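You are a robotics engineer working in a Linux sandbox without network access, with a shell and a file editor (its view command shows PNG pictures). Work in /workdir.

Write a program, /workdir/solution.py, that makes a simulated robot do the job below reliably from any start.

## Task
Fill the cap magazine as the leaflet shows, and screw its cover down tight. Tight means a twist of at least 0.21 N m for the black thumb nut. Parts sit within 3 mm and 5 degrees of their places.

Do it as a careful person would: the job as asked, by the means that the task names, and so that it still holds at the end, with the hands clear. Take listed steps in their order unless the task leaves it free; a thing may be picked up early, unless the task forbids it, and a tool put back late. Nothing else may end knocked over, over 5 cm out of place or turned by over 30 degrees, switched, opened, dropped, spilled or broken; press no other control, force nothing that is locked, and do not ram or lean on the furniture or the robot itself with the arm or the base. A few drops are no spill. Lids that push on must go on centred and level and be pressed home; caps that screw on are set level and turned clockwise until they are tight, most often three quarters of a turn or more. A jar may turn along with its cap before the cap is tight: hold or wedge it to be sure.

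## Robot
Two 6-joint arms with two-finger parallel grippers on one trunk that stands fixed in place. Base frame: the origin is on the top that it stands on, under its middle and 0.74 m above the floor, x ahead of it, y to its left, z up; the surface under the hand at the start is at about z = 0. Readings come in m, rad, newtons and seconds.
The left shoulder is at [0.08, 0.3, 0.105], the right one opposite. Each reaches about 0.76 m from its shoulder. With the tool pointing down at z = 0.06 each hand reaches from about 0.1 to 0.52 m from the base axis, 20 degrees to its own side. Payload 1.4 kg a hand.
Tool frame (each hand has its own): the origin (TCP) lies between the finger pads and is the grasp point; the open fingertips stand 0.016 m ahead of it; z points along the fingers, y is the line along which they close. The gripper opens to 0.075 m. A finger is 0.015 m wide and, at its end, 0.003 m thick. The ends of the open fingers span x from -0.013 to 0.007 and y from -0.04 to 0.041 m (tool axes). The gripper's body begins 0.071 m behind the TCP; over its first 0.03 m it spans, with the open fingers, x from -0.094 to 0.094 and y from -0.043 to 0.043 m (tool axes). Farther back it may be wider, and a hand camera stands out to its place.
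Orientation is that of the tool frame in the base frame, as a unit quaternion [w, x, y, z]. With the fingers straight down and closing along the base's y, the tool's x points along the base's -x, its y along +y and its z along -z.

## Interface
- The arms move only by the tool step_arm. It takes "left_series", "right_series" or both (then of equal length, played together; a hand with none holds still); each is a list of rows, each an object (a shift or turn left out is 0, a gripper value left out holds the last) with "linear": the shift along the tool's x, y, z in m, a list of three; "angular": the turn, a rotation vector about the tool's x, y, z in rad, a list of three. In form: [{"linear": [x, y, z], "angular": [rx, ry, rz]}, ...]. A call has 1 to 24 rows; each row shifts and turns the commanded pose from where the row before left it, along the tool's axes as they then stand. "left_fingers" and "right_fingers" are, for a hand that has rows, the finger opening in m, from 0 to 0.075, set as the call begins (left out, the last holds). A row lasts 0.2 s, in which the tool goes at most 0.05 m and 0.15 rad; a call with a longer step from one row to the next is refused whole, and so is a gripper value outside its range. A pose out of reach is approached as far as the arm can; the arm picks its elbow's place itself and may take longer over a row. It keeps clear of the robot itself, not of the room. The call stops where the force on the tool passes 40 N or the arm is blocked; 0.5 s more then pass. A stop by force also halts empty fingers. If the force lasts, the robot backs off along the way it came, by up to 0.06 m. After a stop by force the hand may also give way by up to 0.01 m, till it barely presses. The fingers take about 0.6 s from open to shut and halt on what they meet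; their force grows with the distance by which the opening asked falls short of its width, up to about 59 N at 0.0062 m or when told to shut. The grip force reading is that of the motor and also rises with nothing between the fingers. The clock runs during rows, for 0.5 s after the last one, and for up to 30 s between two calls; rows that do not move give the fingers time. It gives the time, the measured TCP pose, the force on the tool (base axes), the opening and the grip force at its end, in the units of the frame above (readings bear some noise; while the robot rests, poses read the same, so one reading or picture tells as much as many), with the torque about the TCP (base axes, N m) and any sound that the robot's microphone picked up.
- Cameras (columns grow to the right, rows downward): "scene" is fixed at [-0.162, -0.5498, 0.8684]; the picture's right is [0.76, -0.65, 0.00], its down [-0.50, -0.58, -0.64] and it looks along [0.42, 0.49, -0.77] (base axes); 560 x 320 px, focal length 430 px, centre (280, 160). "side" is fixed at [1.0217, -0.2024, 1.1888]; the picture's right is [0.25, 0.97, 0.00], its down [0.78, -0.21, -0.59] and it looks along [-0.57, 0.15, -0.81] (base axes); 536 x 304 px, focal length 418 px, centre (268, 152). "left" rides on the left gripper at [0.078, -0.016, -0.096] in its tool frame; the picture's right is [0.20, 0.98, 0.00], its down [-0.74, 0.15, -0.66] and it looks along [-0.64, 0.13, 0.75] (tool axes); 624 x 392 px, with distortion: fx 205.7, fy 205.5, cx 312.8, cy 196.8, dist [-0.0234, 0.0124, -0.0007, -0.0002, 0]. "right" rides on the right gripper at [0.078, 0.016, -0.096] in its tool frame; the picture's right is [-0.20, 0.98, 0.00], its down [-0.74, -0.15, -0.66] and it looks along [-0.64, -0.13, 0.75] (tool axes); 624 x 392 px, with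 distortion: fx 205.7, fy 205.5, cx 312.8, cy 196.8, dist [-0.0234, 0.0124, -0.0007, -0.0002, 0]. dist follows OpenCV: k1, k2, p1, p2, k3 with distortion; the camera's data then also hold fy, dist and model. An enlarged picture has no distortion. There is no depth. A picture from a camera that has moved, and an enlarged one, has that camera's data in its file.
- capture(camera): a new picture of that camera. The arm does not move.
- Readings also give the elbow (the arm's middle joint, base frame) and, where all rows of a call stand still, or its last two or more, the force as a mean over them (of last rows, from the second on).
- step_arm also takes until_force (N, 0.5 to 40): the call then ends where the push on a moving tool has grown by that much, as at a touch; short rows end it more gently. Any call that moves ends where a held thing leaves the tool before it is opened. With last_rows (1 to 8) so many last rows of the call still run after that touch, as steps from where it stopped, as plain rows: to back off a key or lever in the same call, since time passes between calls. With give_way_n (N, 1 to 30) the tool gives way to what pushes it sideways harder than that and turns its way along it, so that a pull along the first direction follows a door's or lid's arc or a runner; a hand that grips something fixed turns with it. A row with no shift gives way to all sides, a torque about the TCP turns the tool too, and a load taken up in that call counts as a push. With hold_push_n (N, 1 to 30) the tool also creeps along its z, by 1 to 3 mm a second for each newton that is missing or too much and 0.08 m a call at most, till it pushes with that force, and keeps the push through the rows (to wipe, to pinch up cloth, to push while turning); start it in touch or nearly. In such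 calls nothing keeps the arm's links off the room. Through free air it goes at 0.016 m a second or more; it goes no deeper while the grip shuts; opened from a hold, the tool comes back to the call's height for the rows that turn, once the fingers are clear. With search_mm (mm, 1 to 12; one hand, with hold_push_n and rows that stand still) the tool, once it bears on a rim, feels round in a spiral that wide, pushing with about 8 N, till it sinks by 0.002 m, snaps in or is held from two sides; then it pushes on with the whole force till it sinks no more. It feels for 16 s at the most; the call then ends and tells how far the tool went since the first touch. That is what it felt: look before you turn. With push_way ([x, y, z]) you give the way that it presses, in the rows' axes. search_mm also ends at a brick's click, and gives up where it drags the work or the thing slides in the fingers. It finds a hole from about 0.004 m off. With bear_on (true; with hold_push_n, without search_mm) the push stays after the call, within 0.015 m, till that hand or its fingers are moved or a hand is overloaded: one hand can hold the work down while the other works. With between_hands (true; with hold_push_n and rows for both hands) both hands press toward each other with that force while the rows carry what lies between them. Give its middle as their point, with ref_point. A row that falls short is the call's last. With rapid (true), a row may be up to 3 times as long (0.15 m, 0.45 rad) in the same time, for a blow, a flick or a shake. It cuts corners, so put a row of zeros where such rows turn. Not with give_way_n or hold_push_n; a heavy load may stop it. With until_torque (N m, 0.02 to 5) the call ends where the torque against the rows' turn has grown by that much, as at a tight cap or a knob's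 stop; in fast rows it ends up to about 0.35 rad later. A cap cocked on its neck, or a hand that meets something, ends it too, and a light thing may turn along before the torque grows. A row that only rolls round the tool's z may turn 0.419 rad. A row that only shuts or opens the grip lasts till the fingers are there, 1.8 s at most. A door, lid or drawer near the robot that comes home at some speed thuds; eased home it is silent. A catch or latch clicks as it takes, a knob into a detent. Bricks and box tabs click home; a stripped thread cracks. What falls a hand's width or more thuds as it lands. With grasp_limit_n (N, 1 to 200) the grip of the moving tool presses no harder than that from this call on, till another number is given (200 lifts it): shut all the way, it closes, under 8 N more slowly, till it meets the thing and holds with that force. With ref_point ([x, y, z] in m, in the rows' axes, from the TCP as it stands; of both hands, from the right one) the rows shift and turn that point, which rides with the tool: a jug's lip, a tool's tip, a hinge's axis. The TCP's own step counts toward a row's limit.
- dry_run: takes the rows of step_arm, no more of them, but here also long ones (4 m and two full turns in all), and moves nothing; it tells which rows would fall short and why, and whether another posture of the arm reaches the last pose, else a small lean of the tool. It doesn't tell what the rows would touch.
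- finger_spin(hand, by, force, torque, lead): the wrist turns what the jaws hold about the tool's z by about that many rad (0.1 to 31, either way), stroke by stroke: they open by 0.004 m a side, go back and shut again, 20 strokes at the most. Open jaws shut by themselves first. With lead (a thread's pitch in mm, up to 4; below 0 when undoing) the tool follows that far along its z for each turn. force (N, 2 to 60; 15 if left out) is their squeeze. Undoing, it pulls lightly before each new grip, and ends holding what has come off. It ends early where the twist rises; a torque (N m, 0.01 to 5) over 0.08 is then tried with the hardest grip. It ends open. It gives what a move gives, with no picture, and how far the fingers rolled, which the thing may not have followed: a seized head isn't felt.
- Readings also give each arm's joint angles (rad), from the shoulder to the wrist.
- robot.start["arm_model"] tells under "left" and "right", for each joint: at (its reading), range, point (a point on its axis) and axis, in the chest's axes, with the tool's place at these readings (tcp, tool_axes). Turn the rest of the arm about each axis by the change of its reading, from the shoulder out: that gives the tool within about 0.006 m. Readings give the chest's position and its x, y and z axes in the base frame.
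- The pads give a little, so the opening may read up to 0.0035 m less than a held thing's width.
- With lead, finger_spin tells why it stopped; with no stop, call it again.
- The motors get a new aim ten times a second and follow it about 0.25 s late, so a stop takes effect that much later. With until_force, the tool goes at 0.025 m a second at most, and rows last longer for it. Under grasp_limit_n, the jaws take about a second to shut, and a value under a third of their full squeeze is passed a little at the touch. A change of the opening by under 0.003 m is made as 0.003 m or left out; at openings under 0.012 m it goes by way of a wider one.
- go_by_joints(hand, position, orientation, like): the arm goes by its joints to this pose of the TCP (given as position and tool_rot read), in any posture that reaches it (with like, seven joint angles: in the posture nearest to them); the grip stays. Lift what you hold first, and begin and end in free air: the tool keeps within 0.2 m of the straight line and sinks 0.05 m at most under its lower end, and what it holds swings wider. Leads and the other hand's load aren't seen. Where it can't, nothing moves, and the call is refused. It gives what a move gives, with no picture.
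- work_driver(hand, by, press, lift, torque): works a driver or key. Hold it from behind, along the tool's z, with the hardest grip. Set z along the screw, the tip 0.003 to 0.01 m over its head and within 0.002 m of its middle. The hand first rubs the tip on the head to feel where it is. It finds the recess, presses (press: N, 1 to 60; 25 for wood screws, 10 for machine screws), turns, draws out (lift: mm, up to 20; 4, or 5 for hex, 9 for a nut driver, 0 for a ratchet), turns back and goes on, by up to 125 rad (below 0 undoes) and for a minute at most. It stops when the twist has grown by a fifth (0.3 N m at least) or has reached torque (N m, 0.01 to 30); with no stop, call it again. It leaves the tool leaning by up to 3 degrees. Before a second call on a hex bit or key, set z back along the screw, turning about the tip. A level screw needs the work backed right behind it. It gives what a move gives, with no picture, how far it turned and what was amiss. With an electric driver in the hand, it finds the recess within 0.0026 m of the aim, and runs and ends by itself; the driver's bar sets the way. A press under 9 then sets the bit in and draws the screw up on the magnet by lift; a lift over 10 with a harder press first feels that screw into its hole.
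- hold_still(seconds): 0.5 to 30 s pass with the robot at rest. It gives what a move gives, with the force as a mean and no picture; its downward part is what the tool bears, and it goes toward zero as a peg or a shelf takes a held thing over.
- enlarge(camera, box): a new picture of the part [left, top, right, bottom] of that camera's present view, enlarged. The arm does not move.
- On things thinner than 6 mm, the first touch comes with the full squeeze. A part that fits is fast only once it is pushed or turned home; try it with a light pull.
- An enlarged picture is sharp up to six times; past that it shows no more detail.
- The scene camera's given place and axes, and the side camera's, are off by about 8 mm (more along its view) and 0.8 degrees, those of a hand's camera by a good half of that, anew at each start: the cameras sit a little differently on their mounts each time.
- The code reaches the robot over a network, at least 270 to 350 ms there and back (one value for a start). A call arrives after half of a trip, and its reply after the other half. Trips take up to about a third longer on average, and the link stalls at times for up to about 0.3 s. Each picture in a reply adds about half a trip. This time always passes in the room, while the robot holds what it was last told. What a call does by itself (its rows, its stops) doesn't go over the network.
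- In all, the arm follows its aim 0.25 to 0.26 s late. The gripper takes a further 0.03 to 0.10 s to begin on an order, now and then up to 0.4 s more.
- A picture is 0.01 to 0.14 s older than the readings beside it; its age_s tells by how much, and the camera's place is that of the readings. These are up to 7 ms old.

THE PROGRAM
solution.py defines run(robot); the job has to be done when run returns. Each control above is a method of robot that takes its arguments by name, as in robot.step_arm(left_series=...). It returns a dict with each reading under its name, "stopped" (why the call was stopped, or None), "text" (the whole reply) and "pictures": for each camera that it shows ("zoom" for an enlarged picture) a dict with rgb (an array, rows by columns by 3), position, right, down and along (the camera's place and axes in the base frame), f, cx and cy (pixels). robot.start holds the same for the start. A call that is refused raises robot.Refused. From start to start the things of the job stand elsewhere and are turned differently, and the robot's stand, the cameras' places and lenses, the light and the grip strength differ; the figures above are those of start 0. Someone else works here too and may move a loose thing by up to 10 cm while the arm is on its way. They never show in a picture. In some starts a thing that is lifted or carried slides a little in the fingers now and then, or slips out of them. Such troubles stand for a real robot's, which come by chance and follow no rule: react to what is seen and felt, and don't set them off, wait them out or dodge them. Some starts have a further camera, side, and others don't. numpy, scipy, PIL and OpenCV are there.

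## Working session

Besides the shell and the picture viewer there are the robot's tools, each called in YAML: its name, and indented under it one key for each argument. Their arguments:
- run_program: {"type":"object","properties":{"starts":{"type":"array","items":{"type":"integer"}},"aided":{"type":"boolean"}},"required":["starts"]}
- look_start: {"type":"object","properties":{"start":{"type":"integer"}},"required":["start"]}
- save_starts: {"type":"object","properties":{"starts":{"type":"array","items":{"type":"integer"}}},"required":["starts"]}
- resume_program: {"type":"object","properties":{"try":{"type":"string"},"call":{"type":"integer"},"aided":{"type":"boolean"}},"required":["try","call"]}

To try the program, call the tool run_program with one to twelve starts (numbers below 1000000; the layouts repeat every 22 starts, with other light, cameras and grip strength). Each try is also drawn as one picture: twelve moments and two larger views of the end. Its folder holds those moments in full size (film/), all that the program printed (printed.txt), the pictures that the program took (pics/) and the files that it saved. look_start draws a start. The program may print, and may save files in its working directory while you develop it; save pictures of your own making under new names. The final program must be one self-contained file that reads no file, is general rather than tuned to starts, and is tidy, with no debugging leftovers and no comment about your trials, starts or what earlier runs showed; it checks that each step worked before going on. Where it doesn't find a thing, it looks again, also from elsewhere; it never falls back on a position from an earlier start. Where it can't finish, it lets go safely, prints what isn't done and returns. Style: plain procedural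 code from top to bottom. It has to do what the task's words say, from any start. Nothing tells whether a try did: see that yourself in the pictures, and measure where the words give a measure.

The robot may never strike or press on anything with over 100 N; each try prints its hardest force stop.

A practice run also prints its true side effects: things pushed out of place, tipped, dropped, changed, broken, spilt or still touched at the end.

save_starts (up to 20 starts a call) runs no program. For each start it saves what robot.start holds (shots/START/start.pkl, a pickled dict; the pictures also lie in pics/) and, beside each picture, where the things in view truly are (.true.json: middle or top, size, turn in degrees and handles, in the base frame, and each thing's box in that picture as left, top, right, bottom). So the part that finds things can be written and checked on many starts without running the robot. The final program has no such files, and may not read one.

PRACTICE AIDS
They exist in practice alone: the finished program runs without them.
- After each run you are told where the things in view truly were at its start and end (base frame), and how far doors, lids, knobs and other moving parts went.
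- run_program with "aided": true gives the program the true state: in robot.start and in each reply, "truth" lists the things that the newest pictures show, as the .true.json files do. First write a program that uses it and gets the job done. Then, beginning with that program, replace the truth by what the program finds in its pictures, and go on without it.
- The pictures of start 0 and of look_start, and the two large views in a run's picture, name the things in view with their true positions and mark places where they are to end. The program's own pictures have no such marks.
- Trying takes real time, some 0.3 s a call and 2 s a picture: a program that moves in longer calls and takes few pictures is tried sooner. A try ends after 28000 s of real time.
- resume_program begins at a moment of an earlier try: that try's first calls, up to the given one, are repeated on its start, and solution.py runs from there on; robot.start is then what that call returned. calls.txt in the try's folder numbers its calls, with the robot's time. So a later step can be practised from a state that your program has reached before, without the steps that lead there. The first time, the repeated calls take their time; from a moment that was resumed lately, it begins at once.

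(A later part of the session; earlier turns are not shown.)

```bash
cd /workdir && ls && wc -l src/*.py && cat src/00_head.py src/10_kin.py src/50_space.py src/60_move.py
```

```text
dev
pics
runs
shots
solution.py
src
start0
    9 src/00_head.py
  127 src/10_kin.py
   97 src/20_models.py
  119 src/30_fit.py
  101 src/40_calibrate.py
  130 src/50_space.py
   72 src/60_move.py
  138 src/70_look.py
  239 src/75_survey.py
  214 src/80_handle.py
   85 src/85_nuts.py
  131 src/90_run.py
 1462 total
"""Fill the cap magazine: two drums, five domed caps, five flat caps, the cover and two thumb nuts."""
from itertools import accumulate, product
from types import SimpleNamespace

import cv2
import numpy as np
from numpy.linalg import inv, norm
from scipy.sparse.csgraph import dijkstra
from scipy.spatial.transform import Rotation
# ---------------------------------------------------------------- frames and arm kinematics

SIDE = {'left': 1, 'right': -1}
LOW = np.array([-2.5, -1.53, 0.40, -1.535, -1.53, -2.05])
HIGH = np.array([2.5, 2.05, 3.05, 1.535, 1.53, 2.05])
DOWN = np.diag([-1.0, 1.0, -1.0])
UP = np.array([0.0, 0.0, 1.0])
OPEN = 0.075


def unit(v):
    return v / (np.linalg.norm(v, axis=-1, keepdims=True) + 1e-12)


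def turn(vector):
    return Rotation.from_rotvec(vector).as_matrix()


def about(axis, angle):
    """Rotation matrices about a coordinate axis, for an angle or an array of angles."""
    angle = np.asarray(angle, float)
    i, j = (axis + 1) % 3, (axis + 2) % 3
    R = np.zeros(angle.shape + (3, 3))
    R[..., axis, axis] = 1
    R[..., i, i] = R[..., j, j] = np.cos(angle)
    R[..., j, i] = np.sin(angle)
    R[..., i, j] = -R[..., j, i]
    return R


def frame(R=np.eye(3), p=(0, 0, 0)):
    R, p = np.asarray(R, float), np.asarray(p, float)
    M = np.zeros(np.broadcast_shapes(R.shape[:-2], p.shape[:-1]) + (4, 4))
    M[..., :3, :3], M[..., :3, 3], M[..., 3, 3] = R, p, 1
    return M


def upright(x, y, z, yaw=0.0):
    return frame(about(2, yaw), (x, y, z))


def shifted(M, by):
    return frame(p=by) @ M


def nudged(M, step):
    """M shifted by step[:3] and turned by step[3:] about its own origin, both in base axes."""
    return frame(turn(step[3:]) @ M[:3, :3], M[:3, 3] + step[:3])


def gap(A, B):
    """The step that takes frame A to frame B."""
    R = B[..., :3, :3] @ np.swapaxes(A[..., :3, :3], -1, -2)
    return np.concatenate([B[..., :3, 3] - A[..., :3, 3], Rotation.from_matrix(R).as_rotvec()], -1)


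def carry(M, points):
    return np.asarray(points, float) @ np.swapaxes(M[..., :3, :3], -1, -2) + M[..., None, :3, 3]


def heading(M):
    return np.arctan2(M[1, 0], M[0, 0])


def lean(M):
    return np.arccos(np.clip(M[2, 2], -1, 1))


def wrap(angle, period=2 * np.pi):
    return (angle + period / 2) % period - period / 2


def shoulder(hand):
    return np.array([0.06, 0.3 * SIDE[hand], 0.105])


def links(hand, q):
    """Frames of the six links and, last, of the tool."""
    chain = [frame(about(2, q[..., 0]), shoulder(hand)),
             frame(about(1, q[..., 1]), (0.02, 0, 0)),
             frame(about(1, q[..., 2] - np.pi / 2), (0, 0, 0.264)),
             frame(about(1, q[..., 3] - np.pi / 2), (0.245, 0, 0.06)),
             frame(about(0, q[..., 4]), (0, 0, -0.074)),
             frame(about(2, q[..., 5])),
             frame(DOWN, (-0.044, 0, -0.1663))]
    return list(accumulate(chain, np.matmul))


def tool_at(hand, q):
    return links(hand, q)[-1]


def joints_for(hand, M):
    """Joint angles that put the tool at M; NaN where it is out of reach."""
    R = M[..., :3, :3]
    wrist = M[..., :3, 3] - R @ [0.044, 0, 0.1663] - shoulder(hand)
    swing = np.arctan2(wrist[..., 1], wrist[..., 0])
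    A = about(2, -swing) @ R @ DOWN
    pitch = np.arctan2(A[..., 0, 2], A[..., 2, 2])
    x = np.hypot(wrist[..., 0], wrist[..., 1]) - 0.02 + 0.074 * np.sin(pitch)
    z = wrist[..., 2] + 0.074 * np.cos(pitch)
    upper, fore = 0.264, np.hypot(0.245, 0.06)
    cosine = (x * x + z * z - upper ** 2 - fore ** 2) / (2 * upper * fore)
    bend = np.arccos(np.where(np.abs(cosine) <= 1, cosine, np.nan))
    lift = np.arctan2(x, z) - np.arctan2(fore * np.sin(bend), upper + fore * np.cos(bend))
    elbow = bend + np.arctan2(0.06, 0.245)
    return np.stack([swing, lift, elbow, pitch - lift - elbow + np.pi,
                     np.arcsin(np.clip(-A[..., 1, 2], -1, 1)), np.arctan2(A[..., 1, 0], A[..., 1, 1])], -1)


def weight_torques(hand, q):
    """Rough torques that the arm's own weight puts on its joints."""
    F = links(hand, q)
    masses = [(1, (0, 0, 0.13), 1.5), (2, (0.12, 0, 0.05), 1.0), (3, (0, 0, -0.05), 0.5), (5, (0, 0, -0.055), 1.1)]
    torques = np.zeros(np.shape(q))
    for link, centre, mass in masses:
        at = carry(F[link], [centre])[..., 0, :]
        for j, axis in enumerate([2, 1, 1, 1, 0, 2][:link + 1]):
            arm, along = at - F[j][..., :3, 3], F[j][..., :3, axis]
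            torques[..., j] += 9.81 * mass * (arm[..., 0] * along[..., 1] - arm[..., 1] * along[..., 0])
    return torques


def camera_mount(hand, error=np.zeros(6)):
    s = SIDE[hand]
    axes = [[0.2022 * s, 0.9793, 0], [-0.7385, 0.1525 * s, -0.6568], [-0.6432, 0.1328 * s, 0.7541]]
    return nudged(frame(Rotation.from_matrix(np.transpose(axes)).as_matrix(), (0.0783, -0.0162 * s, -0.0965)), error)
# ---------------------------------------------------------------- clearance and routes
# Bodies are balls (x, y, z, radius); the room is made of upright cylinders and boxes.

def beads(a, b, radius, n):
    return np.c_[np.linspace(a, b, n), np.full(n, radius)]


def hand_balls(hand, opening):
    finger = np.vstack([beads((0.005, 0.0015, 0.014), (-0.005, 0.0015, 0.014), 0.0017, 4),
                        beads((0.0035, 0.0025, 0.009), (0.003, 0.004, -0.012), 0.0035, 5),
                        beads((-0.007, 0.0015, 0.01), (-0.031, 0.002, -0.018), 0.003, 6),
                        beads((-0.001, 0.005, -0.02), (-0.003, 0.019, -0.055), 0.009, 4),
                        beads((-0.03, 0.003, -0.028), (-0.06, 0.006, -0.06), 0.009, 4)]) + (0, opening / 2, 0, 0)
    rail = [beads((-0.079, y, -0.083), (-0.005, y, -0.083), 0.018, 4) for y in (-0.03, 0, 0.03)]
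    return np.vstack([finger, finger * (1, -1, 1, 1), *rail, beads((-0.044, 0, -0.11), (-0.044, 0, -0.19), 0.04, 3),
                      beads((0.078, -0.016 * SIDE[hand], -0.1), (0.01, 0, -0.125), 0.024, 4)])


def thing_balls(kind):
    if kind == 'cover':
        return np.vstack([beads((x, -0.111, 0.004), (x, 0.111, 0.004), 0.004, 16) for x in (-0.048, -0.024, 0, 0.024, 0.048)])
    if kind in SPINDLE_Y:
        return np.vstack([np.c_[ring(r, 0.007, n=n)[:, :3], np.full(n, 0.007)] for r, n in ((0.042, 20), (0.02, 8))])
    return np.c_[ring(RADIUS[kind] - 0.003, 0.003, n=8)[:, :3], np.full(8, 0.003)]


def arm_balls(arm, Q, opening, load=None):
    """Centres and radii of the balls of the arm, its hand and its load, for each row of joint readings."""
    F = true_links(arm.hand, Q, arm.error)
    parts = [(F[1], beads((0, 0, 0.19), (0, 0, 0.264), 0.045, 2)), (F[2], beads((0.05, 0, 0.06), (0.245, 0, 0.06), 0.04, 4)),
             (F[6], hand_balls(arm.hand, opening))]
    if load is not None:
        parts.append((F[6] @ load.pose, thing_balls(load.kind)))
    return np.concatenate([carry(M, balls[:, :3]) for M, balls in parts], -2), np.concatenate([b[:, 3] for _, b in parts])


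def solids(kind):
    """Upright solids of a thing: (x, y, half length, half width, corner radius, top) in its own frame."""
    if kind == 'magazine':
        return [(0, 0, 0.06, 0.125, 0, 0)] + [(0, y, 0, 0, 0.007, STUD_TOP) for y in SPINDLE_Y.values()]
    if kind == 'cover':
        return [(0, 0, 0.052, 0.115, 0, PLATE), (0, 0, 0.029, 0.008, 0, 0.026)]
    if kind in SPINDLE_Y:
        return [(0, 0, 0, 0, 0.048, DRUM_TOP), (0, 0, 0, 0, 0.012, HUB_TOP)]
    return [(0, 0, 0, 0, RADIUS[kind], HEIGHT[kind])]


def hull(kind, pose, margin=0.001):
    """Points whose convex hull holds a thing."""
    around = ring(1, 0, n=16)[:, :2]
    outlines = [(np.sign(around.round(6)) * (a, b) + around * (corner + margin) + (x, y), top) for x, y, a, b, corner, top in solids(kind)]
    return carry(pose, np.vstack([np.c_[outline, np.full(16, z)] for outline, top in outlines for z in (-margin, top + margin)]))


def distance_to(points, x, y, half_x, half_y, corner, top):
    side = np.hypot(np.maximum(np.abs(points[..., 0] - x) - half_x, 0), np.maximum(np.abs(points[..., 1] - y) - half_y, 0)) - corner
    return np.hypot(np.maximum(side, 0), np.maximum(points[..., 2] - top, 0))


def without(items, *left_out):
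    return [item for item in items if not any(item is other for other in left_out)]


def room_distance(job, points, ignore=(), clutter=True):
    """Distance of points to the table's sides, the mast, the arms' bases, low clutter and the known things."""
    x, y, z = np.moveaxis(points, -1, 0)
    near = [distance_to(points, 0, 0, 0, 0, 0.05, 0.045), np.hypot(x + 0.15 * z, y) - 0.035,
            y - min(job.edges[0] - 0.02, -0.39), max(job.edges[1] + 0.02, 0.39) - y]
    near += [distance_to(points, *shoulder(hand)[:2], 0, 0, 0.05, 0.14) for hand in SIDE]
    if clutter and job.clutter is not None:
        near.append(np.hypot(sample(job.clutter, map_pixels(points)), np.maximum(z - 0.013, 0)))
    for thing in without(job.things, *ignore):
        local = carry(inv(thing.pose), points)
        if thing.kind == 'leaflet':
            ahead = (LEAFLET_SLOPE * local[..., 2] - local[..., 0]) / np.hypot(1, LEAFLET_SLOPE) - 0.003
            near.append(norm(np.maximum([ahead, np.abs(local[..., 1]) - 0.222, local[..., 2] - 0.27], 0), axis=0))
        else:
            near += [distance_to(local, *solid) for solid in solids(thing.kind)]
    return np.min(near, 0)


def clearance(job, arm, Q, opening=None, load=None, ignore=()):
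    """The least gap between the arm and anything else, for each row of joint readings; negative if out of reach."""
    Q = np.atleast_2d(Q)
    result = np.full(len(Q), -1.0)
    valid = np.all((Q > LOW) & (Q < HIGH), 1)
    if valid.any():
        points, radii = arm_balls(arm, Q[valid], arm.opening if opening is None else opening, load)
        result[valid] = np.min(np.minimum(room_distance(job, points, ignore), points[..., 2] + 0.005) - radii, 1)
        for other in without(job.arms, arm, *ignore):
            theirs, their_radii = arm_balls(other, other.q, other.opening)
            big, their_big = radii > 0.008, their_radii > 0.008
            apart = norm(points[:, big, None] - theirs[their_big], axis=-1) - radii[big, None] - their_radii[their_big]
            result[valid] = np.minimum(result[valid], apart.min((1, 2)) - 0.04)
    return result


def stretch(a, b):
    """Roughly how far the farthest part of the arm goes between two postures."""
    return norm((b - a) * (0.45, 0.45, 0.4, 0.3, 0.2, 0.12), axis=-1)


def route(job, arm, goal, margin):
    """Postures that lead to the goal through free air, or None."""
    ends = np.array([arm.q, goal])
    spare = np.minimum(clearance(job, arm, ends, load=arm.load) - 0.002, margin)
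    raised = readings_for(arm, shifted(true_links(arm.hand, ends, arm.error)[-1][:, None], np.outer([0.015, 0.03, 0.06, 0.1], UP)))
    between = ends[0] + job.random.uniform(-0.1, 1.1, (200, 1)) * (ends[1] - ends[0])
    between += job.random.normal((0, -0.25, -0.1, 0, 0, 0), (0.15, 0.25, 0.3, 0.3, 0.1, 0.4), (200, 6))
    stops = np.vstack([raised.reshape(-1, 6), between])
    nodes = np.vstack([ends, stops[clearance(job, arm, stops, load=arm.load) > margin][:70]])
    cost = stretch(nodes[:, None], nodes[None]) + 0.02
    checked = set()
    for _ in range(300):
        before = dijkstra(cost, indices=1, return_predecessors=True)[1]
        if before[0] < 0:
            return None
        path = [0]
        while path[-1] != 1:
            path.append(before[path[-1]])
        for a, b in set(zip(path, path[1:])) - checked:
            Q = np.linspace(nodes[a], nodes[b], int(cost[a, b] / 0.007))
            need = np.minimum(margin, np.min(spare[:, None] + 0.3 * stretch(ends[:, None], Q), 0))
            if np.any(clearance(job, arm, Q, load=arm.load) < need):
                cost[a, b] = cost[b, a] = 0
                break
            checked.add((a, b))
        else:
            return nodes[path]
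    return None
# ---------------------------------------------------------------- moving

def note(job, reply):
    """Take over the readings; the tool's position refines the coarser joint angles."""
    job.reply = reply
    for arm in job.arms:
        a, s = reply[arm.hand + '_joint angles'], SIDE[arm.hand]
        q = np.array([-s * a[0], a[1], a[3], a[4], s * (a[5] - np.pi / 2), s * a[6]])
        place = tool_at(arm.hand, q)[:3, 3]
        J = (tool_at(arm.hand, q + 1e-6 * np.eye(6))[:, :3, 3] - place).T / 1e-6
        arm.q = q + np.linalg.solve(J.T @ J + 0.03 * np.eye(6), J.T @ (reply[arm.hand + '_position'] - place))
        arm.opening = reply[arm.hand + '_opening']


def send(job, arm, poses, opening=None, **options):
    """Command the poses, one a row. Returns False if the move was stopped."""
    if opening is not None:
        options[arm.hand + '_fingers'] = float(np.clip(opening, 0, OPEN))
    for k in range(0, len(poses), 24):
        part = np.array([arm.aim, *poses[k:k + 24]])
        rows = [{'linear': step[:3].tolist(), 'angular': step[3:].tolist()} for step in gap(np.eye(4), inv(part[:-1]) @ part[1:])]
        note(job, job.robot.step_arm(**{arm.hand + '_series': rows}, **options))
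        stopped = job.reply['stopped'] or any('out of reach' in key for key in job.reply)
        arm.aim = tool_at(arm.hand, arm.q) if stopped else part[-1]
        if stopped:
            return False
    return True


def eased(n):
    t = np.arange(1, n + 1) / n
    return (t + t * t * (3 - 2 * t)) / 2


def line(A, B, pitch=0.02):
    step = gap(A, B)
    n = int(1.25 * max(norm(step[:3]) / pitch, norm(step[3:]) / 0.12)) + 1
    return [nudged(A, step * t) for t in eased(n)]


def travel(job, arm, goal, opening=None, margin=0.015):
    """Go through free air to a posture. Returns whether the arm got there."""
    corners = route(job, arm, goal, margin)
    if corners is None:
        return False
    corners[0] = np.nan_to_num(joints_for(arm.hand, arm.aim) - arm.q) + arm.q
    poses = []
    for a, b in zip(corners, corners[1:]):
        dense = tool_at(arm.hand, np.linspace(a, b, 41))
        steps = gap(dense[:-1], dense[1:])
        n = int(50 * max(norm(steps[:, :3], axis=1).max() / 0.045, norm(steps[:, 3:], axis=1).max() / 0.14)) + 1
        poses += list(tool_at(arm.hand, a + np.outer(eased(n), b - a)))
    arrived = send(job, arm, poses + poses[-1:], opening)
    reached = tool_at(arm.hand, arm.q)
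    if norm(gap(arm.aim, reached) / np.repeat([0.006, 0.03], 3)) > 1:
        arm.aim = reached
    return arrived


def aim_for(arm, M):
    """The command that takes the tool from where it truly is to M, the present lag kept."""
    goal = readings_for(arm, M)
    step = gap(tool_pose(arm), M) if np.isnan(goal).any() else gap(tool_at(arm.hand, arm.q), tool_at(arm.hand, goal))
    return nudged(arm.aim, step)


def shift_to(job, arm, M, pitch=0.012, **options):
    return send(job, arm, line(arm.aim, aim_for(arm, M), pitch), **options)


def set_fingers(job, arm, opening, **options):
    return send(job, arm, [arm.aim] * 2, opening, **options)
```

```bash
cd /workdir && cat src/80_handle.py src/90_run.py
```

```text
# ---------------------------------------------------------------- choosing grips

# Height of the fingertips above a thing's foot when it is gripped, and its width there.
GRIPS = {'blue': (0.018, 0.024), 'green': (0.018, 0.024), 'dome': (0.01, 0.016), 'flat': (0.012, 0.016),
         'nut': (0.005, 0.029), 'cover': (0.009, 0.015)}
TILTS = np.radians([0, 8, -8, 16, -16, 23, 29])
YAWS = np.arange(36) * np.pi / 18
HOVER = 0.035
TAKING, LEAVING = 0.016, 0.008
# How far above its seat a thing first meets what it goes onto, and how far above it the seat is first looked at.
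ENTRY = {'blue': STUD_TOP, 'green': STUD_TOP, 'dome': POCKET_DEPTH, 'flat': POCKET_DEPTH,
         'cover': STUD_TOP - HUB_TOP, 'nut': STUD_TOP - HUB_TOP - PLATE}
RISE = {'blue': 0.061, 'green': 0.061, 'dome': 0.035, 'flat': 0.035, 'cover': 0.035, 'nut': 0.025}
DRUM_FOR = {'dome': 'blue', 'flat': 'green'}


def grip_of(kind, tilt):
    """The tool's pose in the frame of the thing that it holds."""
    return frame(about(1, -tilt) @ DOWN, (0, 0, GRIPS[kind][0] + 0.006 * np.sin(abs(tilt)))) @ frame(p=(0, 0, -0.0155))


def spins(pose, yaws):
    return pose @ frame(about(2, yaws))


def comfort(job, arm, tools, rise, opening, ignore):
    """How well, up to 1, the arm can come down by rise to each tool pose; below 0 where it can't."""
    Q = readings_for(arm, np.array([tools, shifted(tools, rise * UP)]))
    spare = np.nan_to_num(np.minimum(Q - LOW, HIGH - Q).min((0, 2)), nan=-1.0)
    score = np.minimum(spare - 0.05, 0.4) / 0.4
    able = score > 0
    if able.any():
        room = clearance(job, arm, Q[:, able].reshape(-1, 6), opening, None, [*ignore, *job.arms]).reshape(2, -1).min(0)
        score[able] = np.minimum(score[able], (room - 0.001) / 0.005) * (1 - 0.1 * np.sum(Q[0, able, 4:] ** 2, 1))
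    return score * (1 - job.variety * job.random.random(len(score)))


def best_plan(job, thing, goals):
    """The best way to take a thing to one of the goals with one grip, or None."""
    kind, width, rise = thing.kind, GRIPS[thing.kind][1], RISE[thing.kind]
    best, turning = SimpleNamespace(score=0.0, arm=None), kind == 'nut' and goals[0][2, 3] > DECK
    for tilt, arm in product(TILTS[:3] if turning else TILTS, job.arms):
        worth, grip = 1 - 0.9 * abs(tilt), grip_of(kind, tilt)
        if worth < best.score:
            break
        yaws = YAWS[::18] if kind == 'cover' else YAWS
        grips = spins(np.eye(4), yaws) @ grip
        taking = comfort(job, arm, spun(thing) @ grips, HOVER, width + TAKING, [thing])
        grips, taking = grips[taking > 0], taking[taking > 0]
        for goal in goals if len(grips) else []:
            if kind in SMALL:
                grips, taking = grips[[taking.argmax()]], taking[[taking.argmax()]]
                ends = spins(goal, YAWS)
            else:
                ends = goal[None]
            leaving = comfort(job, arm, shifted(ends @ grips, 0.005 * UP), rise - 0.005, width + LEAVING, [thing])
            scores = np.where(leaving > 0, worth * np.sqrt(np.abs(taking * leaving)), 0)
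            if turning:
                scores *= np.clip(np.sum(leaving > 0) / 9 - 1, 0, 1)
            k = scores.argmax()
            if scores[k] > best.score:
                best = SimpleNamespace(score=scores[k], thing=thing, arm=arm, grip=grips[k % len(grips)], goal=ends[k % len(ends)])
    return best if best.arm is not None else None


# ---------------------------------------------------------------- picking and placing

def hover_at(job, arm, tool, rise, opening=None):
    return travel(job, arm, readings_for(arm, shifted(tool, rise * UP)), opening)


def settle(job, arm, M, tolerance=0.001):
    """Go to a pose, and correct what the soft joints leave over."""
    for _ in range(4):
        if norm(gap(tool_pose(arm), M) * (1, 1, 0.6, 0.1, 0.1, 0.1)) < tolerance:
            break
        if not shift_to(job, arm, M):
            return False
    return True


def forget(job, thing):
    job.things = without(job.things, thing)


def grasp(job, plan):
    """Come down on a thing as planned, looking twice, and shut the fingers. Returns whether it got that far."""
    arm, thing, kind = plan.arm, plan.thing, plan.thing.kind
    make_way(job, arm)
    if not hover_at(job, arm, spun(thing) @ plan.grip, HOVER, GRIPS[kind][1] + TAKING):
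        return False
    pose, facing = spun(thing), heading(spun(thing))
    for reach, rise in ((0.012, 0.02), (0.005, 0.0)):
        found = inspect(job, arm, kind, pose, reach, np.arange(-2, 3) * 0.05 if kind not in SMALL else (0.0,))
        if found is None:
            if thing.loose:
                forget(job, thing)
            return False
        pose = take_in(job, arm, thing, *found)
        settle(job, arm, shifted(spins(pose, 0 if kind == 'cover' else facing - heading(pose)) @ plan.grip, rise * UP))
    set_fingers(job, arm, 0.0)
    arm.load = SimpleNamespace(kind=kind, pose=inv(tool_pose(arm)) @ pose)
    arm.load.pose[1, 3] = 0
    return True


def pick(job, plan):
    """Take a thing up as planned. Returns whether the hand holds it."""
    if not grasp(job, plan):
        return False
    arm = plan.arm
    forget(job, plan.thing)
    shift_to(job, arm, shifted(tool_pose(arm), HOVER * UP))
    return abs(arm.opening - GRIPS[arm.load.kind][1]) < 0.004 and sight_load(job, arm)


def ease_off(job, arm):
    """Take the push off what the hand bears on."""
    start = tool_pose(arm)[2, 3]
    for _ in range(8):
        if job.reply[arm.hand + '_force'][2] < 3 or tool_pose(arm)[2, 3] > start + 0.002:
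            break
        send(job, arm, [shifted(arm.aim, 0.003 * UP)])


def press(job, arm, force, **options):
    """Push straight down with a steady force, then ease off."""
    way = (-arm.aim[2, :3]).tolist()
    note(job, job.robot.step_arm(**{arm.hand + '_series': [{'linear': [0, 0, 0]}] * 6}, hold_push_n=force, push_way=way, **options))
    ease_off(job, arm)
    arm.aim = tool_at(arm.hand, arm.q)


def load_pose(arm):
    return tool_pose(arm) @ arm.load.pose


def sight_holder(job, arm, holder, near, reach):
    """Look at the magazine or at a drum on it, around a point. Returns its pose as seen from here, or None."""
    turns = np.arange(-3, 4) * 0.08 if holder.kind in SPINDLE_Y else (0.0,)
    found = inspect(job, arm, holder.kind, spun(holder), reach, turns, near)
    return found and take_in(job, arm, holder, *found)


def line_up(job, arm, holder, seat):
    """Bring the load over its seat, which is given in the holder's frame. Returns the seat's pose, or None."""
    kind, goal = arm.load.kind, spun(holder) @ seat
    if not hover_at(job, arm, goal @ inv(arm.load.pose), RISE[kind]):
        return None
    for reach in (0.01, 0.004):
        near = None if kind in (*CAPS, 'cover') else (carry(holder.pose, [(*seat[:2, 3], 0.02)])[0], 0.052)
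        pose = sight_holder(job, arm, holder, near, reach)
        if not sight_load(job, arm) or (pose is None and reach > 0.005):
            return None
        goal = goal if pose is None else pose @ seat
        settle(job, arm, shifted(goal, (ENTRY[kind] + 0.004) * UP) @ inv(arm.load.pose))
    return goal


def push_home(job, arm, goal):
    """Lower the load into its seat; where it bears on a rim, feel for the hole. Returns whether it went home."""
    forces, inside = [8, 14, 22], min(0.0035, ENTRY[arm.load.kind] / 2)
    for _ in range(16):
        before = load_pose(arm)[2, 3] - goal[2, 3]
        step = np.clip(before + 0.003, 0.005, 0.008)
        shift_to(job, arm, shifted(tool_pose(arm), -step * UP), 0.004)
        height = load_pose(arm)[2, 3] - goal[2, 3]
        blocked = before - height < 0.3 * step
        if height < (inside if blocked else -0.002):
            return True
        if blocked and not forces:
            break
        if blocked:
            press(job, arm, forces.pop(0), search_mm=4)
    return False


def let_go(job, arm):
    ease_off(job, arm)
    set_fingers(job, arm, GRIPS[arm.load.kind][1] + LEAVING)
    arm.load = None
    settle(job, arm, shifted(tool_pose(arm), HOVER * UP), 0.004)


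def seats_for(job, kind):
    """What a kind goes onto, and the free seats in that holder's frame."""
    magazine = of_kind(job, 'magazine')[0]
    if kind in SPINDLE_Y:
        return magazine, spins(upright(0, SPINDLE_Y[kind], 0, np.pi), np.arange(5) * 2 * np.pi / 5)
    if kind == 'cover':
        return magazine, spins(upright(0, 0, HUB_TOP), [0, np.pi])
    if kind == 'nut':
        holder, places = magazine, np.array([(0, y, HUB_TOP + PLATE) for y in SPINDLE_Y.values()])
    else:
        holder, places = of_kind(job, DRUM_FOR[kind], False)[0], POCKETS + (DRUM_TOP - POCKET_DEPTH) * UP
    taken = [thing.seat[:3, 3] for thing in of_kind(job, kind, False)]
    return holder, frame(p=[place for place in places if all(norm(place - other) > 0.01 for other in taken)])


def check_seated(job, arm, kind, holder, seat):
    """See that a part which was let go sits in its seat, and count it as placed if so."""
    part = new_thing(kind, spun(holder) @ seat)
    part.loose, part.holder, part.seat = False, holder, seat
    job.things.append(part)
    pose = sight_holder(job, arm, holder, None, 0.005)
    goal = (spun(holder) if pose is None else pose) @ seat
    found = inspect(job, arm, kind, goal, 0.006, (0.0,) if kind in SMALL else np.arange(-2, 3) * 0.05)
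    if found is None or norm(np.cross(found[1][:3, 3] - goal[:3, 3], unit(goal[:3, 3] - found[0]['pose'][:3, 3]))) > 0.002:
        forget(job, part)
        return False
    if kind in SPINDLE_Y:
        part.holder = None
        take_in(job, arm, part, *found)
    return True
# ---------------------------------------------------------------- the job

def new_job(robot):
    arms = [SimpleNamespace(hand=hand, error=ERROR_MEAN, load=None, lens=robot.start['pictures'][hand]) for hand in SIDE]
    job = SimpleNamespace(robot=robot, arms=arms, things=[], sightings=[], clutter=None, random=np.random.default_rng(0),
                          overviews=[], dismissed=[], wood=[125, 0.28, 0.42], variety=0.0, slack_nuts=0)
    note(job, robot.start)
    for arm in arms:
        arm.aim = tool_at(arm.hand, arm.q)
        pic = dict(arm.lens, hand=arm.hand, q=arm.q, pose=true_camera(arm.hand, arm.q, arm.error))
        blank_hand(pic, tool_pose(arm), arm.opening)
        job.overviews.append(pic)
    chart(job)
    return job


def place(job, arm, holder, seat):
    """Put the load into a seat and let go. Returns whether it sits there."""
    kind = arm.load.kind
    if kind == 'nut':
        seat = spins(seat, stroke(job, arm, spun(holder) @ seat, inv(arm.load.pose))[0])
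    for _ in range(3):
        goal = line_up(job, arm, holder, seat)
        if goal is None:
            break
        if catch_thread(job, arm, goal) if kind == 'nut' else push_home(job, arm, goal):
            if kind == 'nut' and not screw_down(job, arm, goal):
                job.slack_nuts += 1
            let_go(job, arm)
            return check_seated(job, arm, kind, holder, seat)
        shift_to(job, arm, shifted(goal, RISE[kind] * UP) @ inv(arm.load.pose))
    return False


def askew(job, drum):
    return wrap(drum.spin - heading(of_kind(job, 'magazine')[0].pose) - np.pi, 2 * np.pi / 5)


def true_up(job, drum):
    """Turn a drum on its spindle until a pocket faces the front, as on the leaflet."""
    for _ in range(3):
        plan = abs(askew(job, drum)) > 0.035 and best_plan(job, drum, [spun(drum)])
        if plan and grasp(job, plan):
            settle(job, plan.arm, spins(load_pose(plan.arm), -askew(job, drum)) @ inv(plan.arm.load.pose))
            let_go(job, plan.arm)
            sight_holder(job, plan.arm, drum, None, 0.005)


def free_spots(job, kind, near):
    """Poses on the table with room for a thing and the fingers, the nearest first."""
    places = np.array(list(product(np.arange(0.14, 0.5, 0.03), np.arange(-0.6, 0.61, 0.03), [0.0])))
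    places = places[room_distance(job, places + 0.004 * UP) > RADIUS[kind] + 0.025]
    return frame(p=places[np.argsort(norm(places - near, axis=1))])


def set_down(job, arm, spot):
    """Stand the load on the table."""
    kind = arm.load.kind
    if hover_at(job, arm, spot @ inv(arm.load.pose), HOVER):
        sight_load(job, arm)
        settle(job, arm, shifted(spot, 0.008 * UP) @ inv(arm.load.pose))
        push_home(job, arm, spot)
        job.things.append(new_thing(kind, upright(*load_pose(arm)[:2, 3], 0, heading(load_pose(arm)))))
        let_go(job, arm)


def empty_hand(job, arm):
    """Put aside whatever the hand still holds."""
    if arm.load is None:
        return
    kind = arm.load.kind
    for spot in free_spots(job, kind, tool_pose(arm)[:3, 3]):
        if arm.load is None or arm.opening < 0.004:
            break
        ends = spins(spot, YAWS)
        scores = comfort(job, arm, ends @ inv(arm.load.pose), HOVER, GRIPS[kind][1] + TAKING, [])
        if scores.max() > 0.3:
            set_down(job, arm, ends[scores.argmax()])
    if arm.opening < 0.004:
        arm.load = None


def relay_plan(job, thing, goals):
    """A plan that takes a thing to a free spot from where it can be taken to one of the goals, or None."""
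    best, worth = None, 0.0
    for spot in free_spots(job, thing.kind, (goals[0][:3, 3] + thing.pose[:3, 3]) / 2)[:90:3]:
        spot = spins(spot, heading(spun(thing)))
        there = best_plan(job, thing, [spot])
        onward = there and best_plan(job, new_thing(thing.kind, there.goal), goals)
        if onward and min(there.score, onward.score) > worth:
            best, worth = there, min(there.score, onward.score)
        if worth > 0.4:
            break
    return best


def fit_part(job, kind):
    """Put one more part of a kind in its place; after a mishap look for it again and try another way."""
    for attempt in range(8):
        job.variety = min(0.3 * attempt, 0.8)
        holder, seats = seats_for(job, kind)
        parts, goals = of_kind(job, kind, True), spun(holder) @ seats
        plans = list(filter(None, (best_plan(job, part, goals) for part in parts)))
        plan = min(plans, key=lambda p: p.score) if plans else next(filter(None, (relay_plan(job, part, goals) for part in parts)), None)
        if plan is None:
            return False
        arm = plan.arm
        if pick(job, plan):
            if not plans:
                set_down(job, arm, plan.goal)
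            elif place(job, arm, holder, inv(spun(holder)) @ plan.goal):
                for drum in of_kind(job, DRUM_FOR.get(kind, kind), False) if kind in (*CAPS, *SPINDLE_Y) else []:
                    true_up(job, drum)
                return True
        lost_at = tool_pose(arm)[:3, 3]
        empty_hand(job, arm)
        if arm.load is not None:
            return False
        find_again(job, kind, lost_at)
    return False


def run(robot):
    job = new_job(robot)
    to_do = ['blue', 'green'] + ['dome'] * 5 + ['flat'] * 5 + ['cover'] + ['nut'] * 2
    survey(job)
    while to_do and of_kind(job, 'magazine') and fit_part(job, to_do[0]):
        to_do.pop(0)
    for arm in job.arms:
        park(job, arm)
    print('Not done:', to_do, job.slack_nuts)
```

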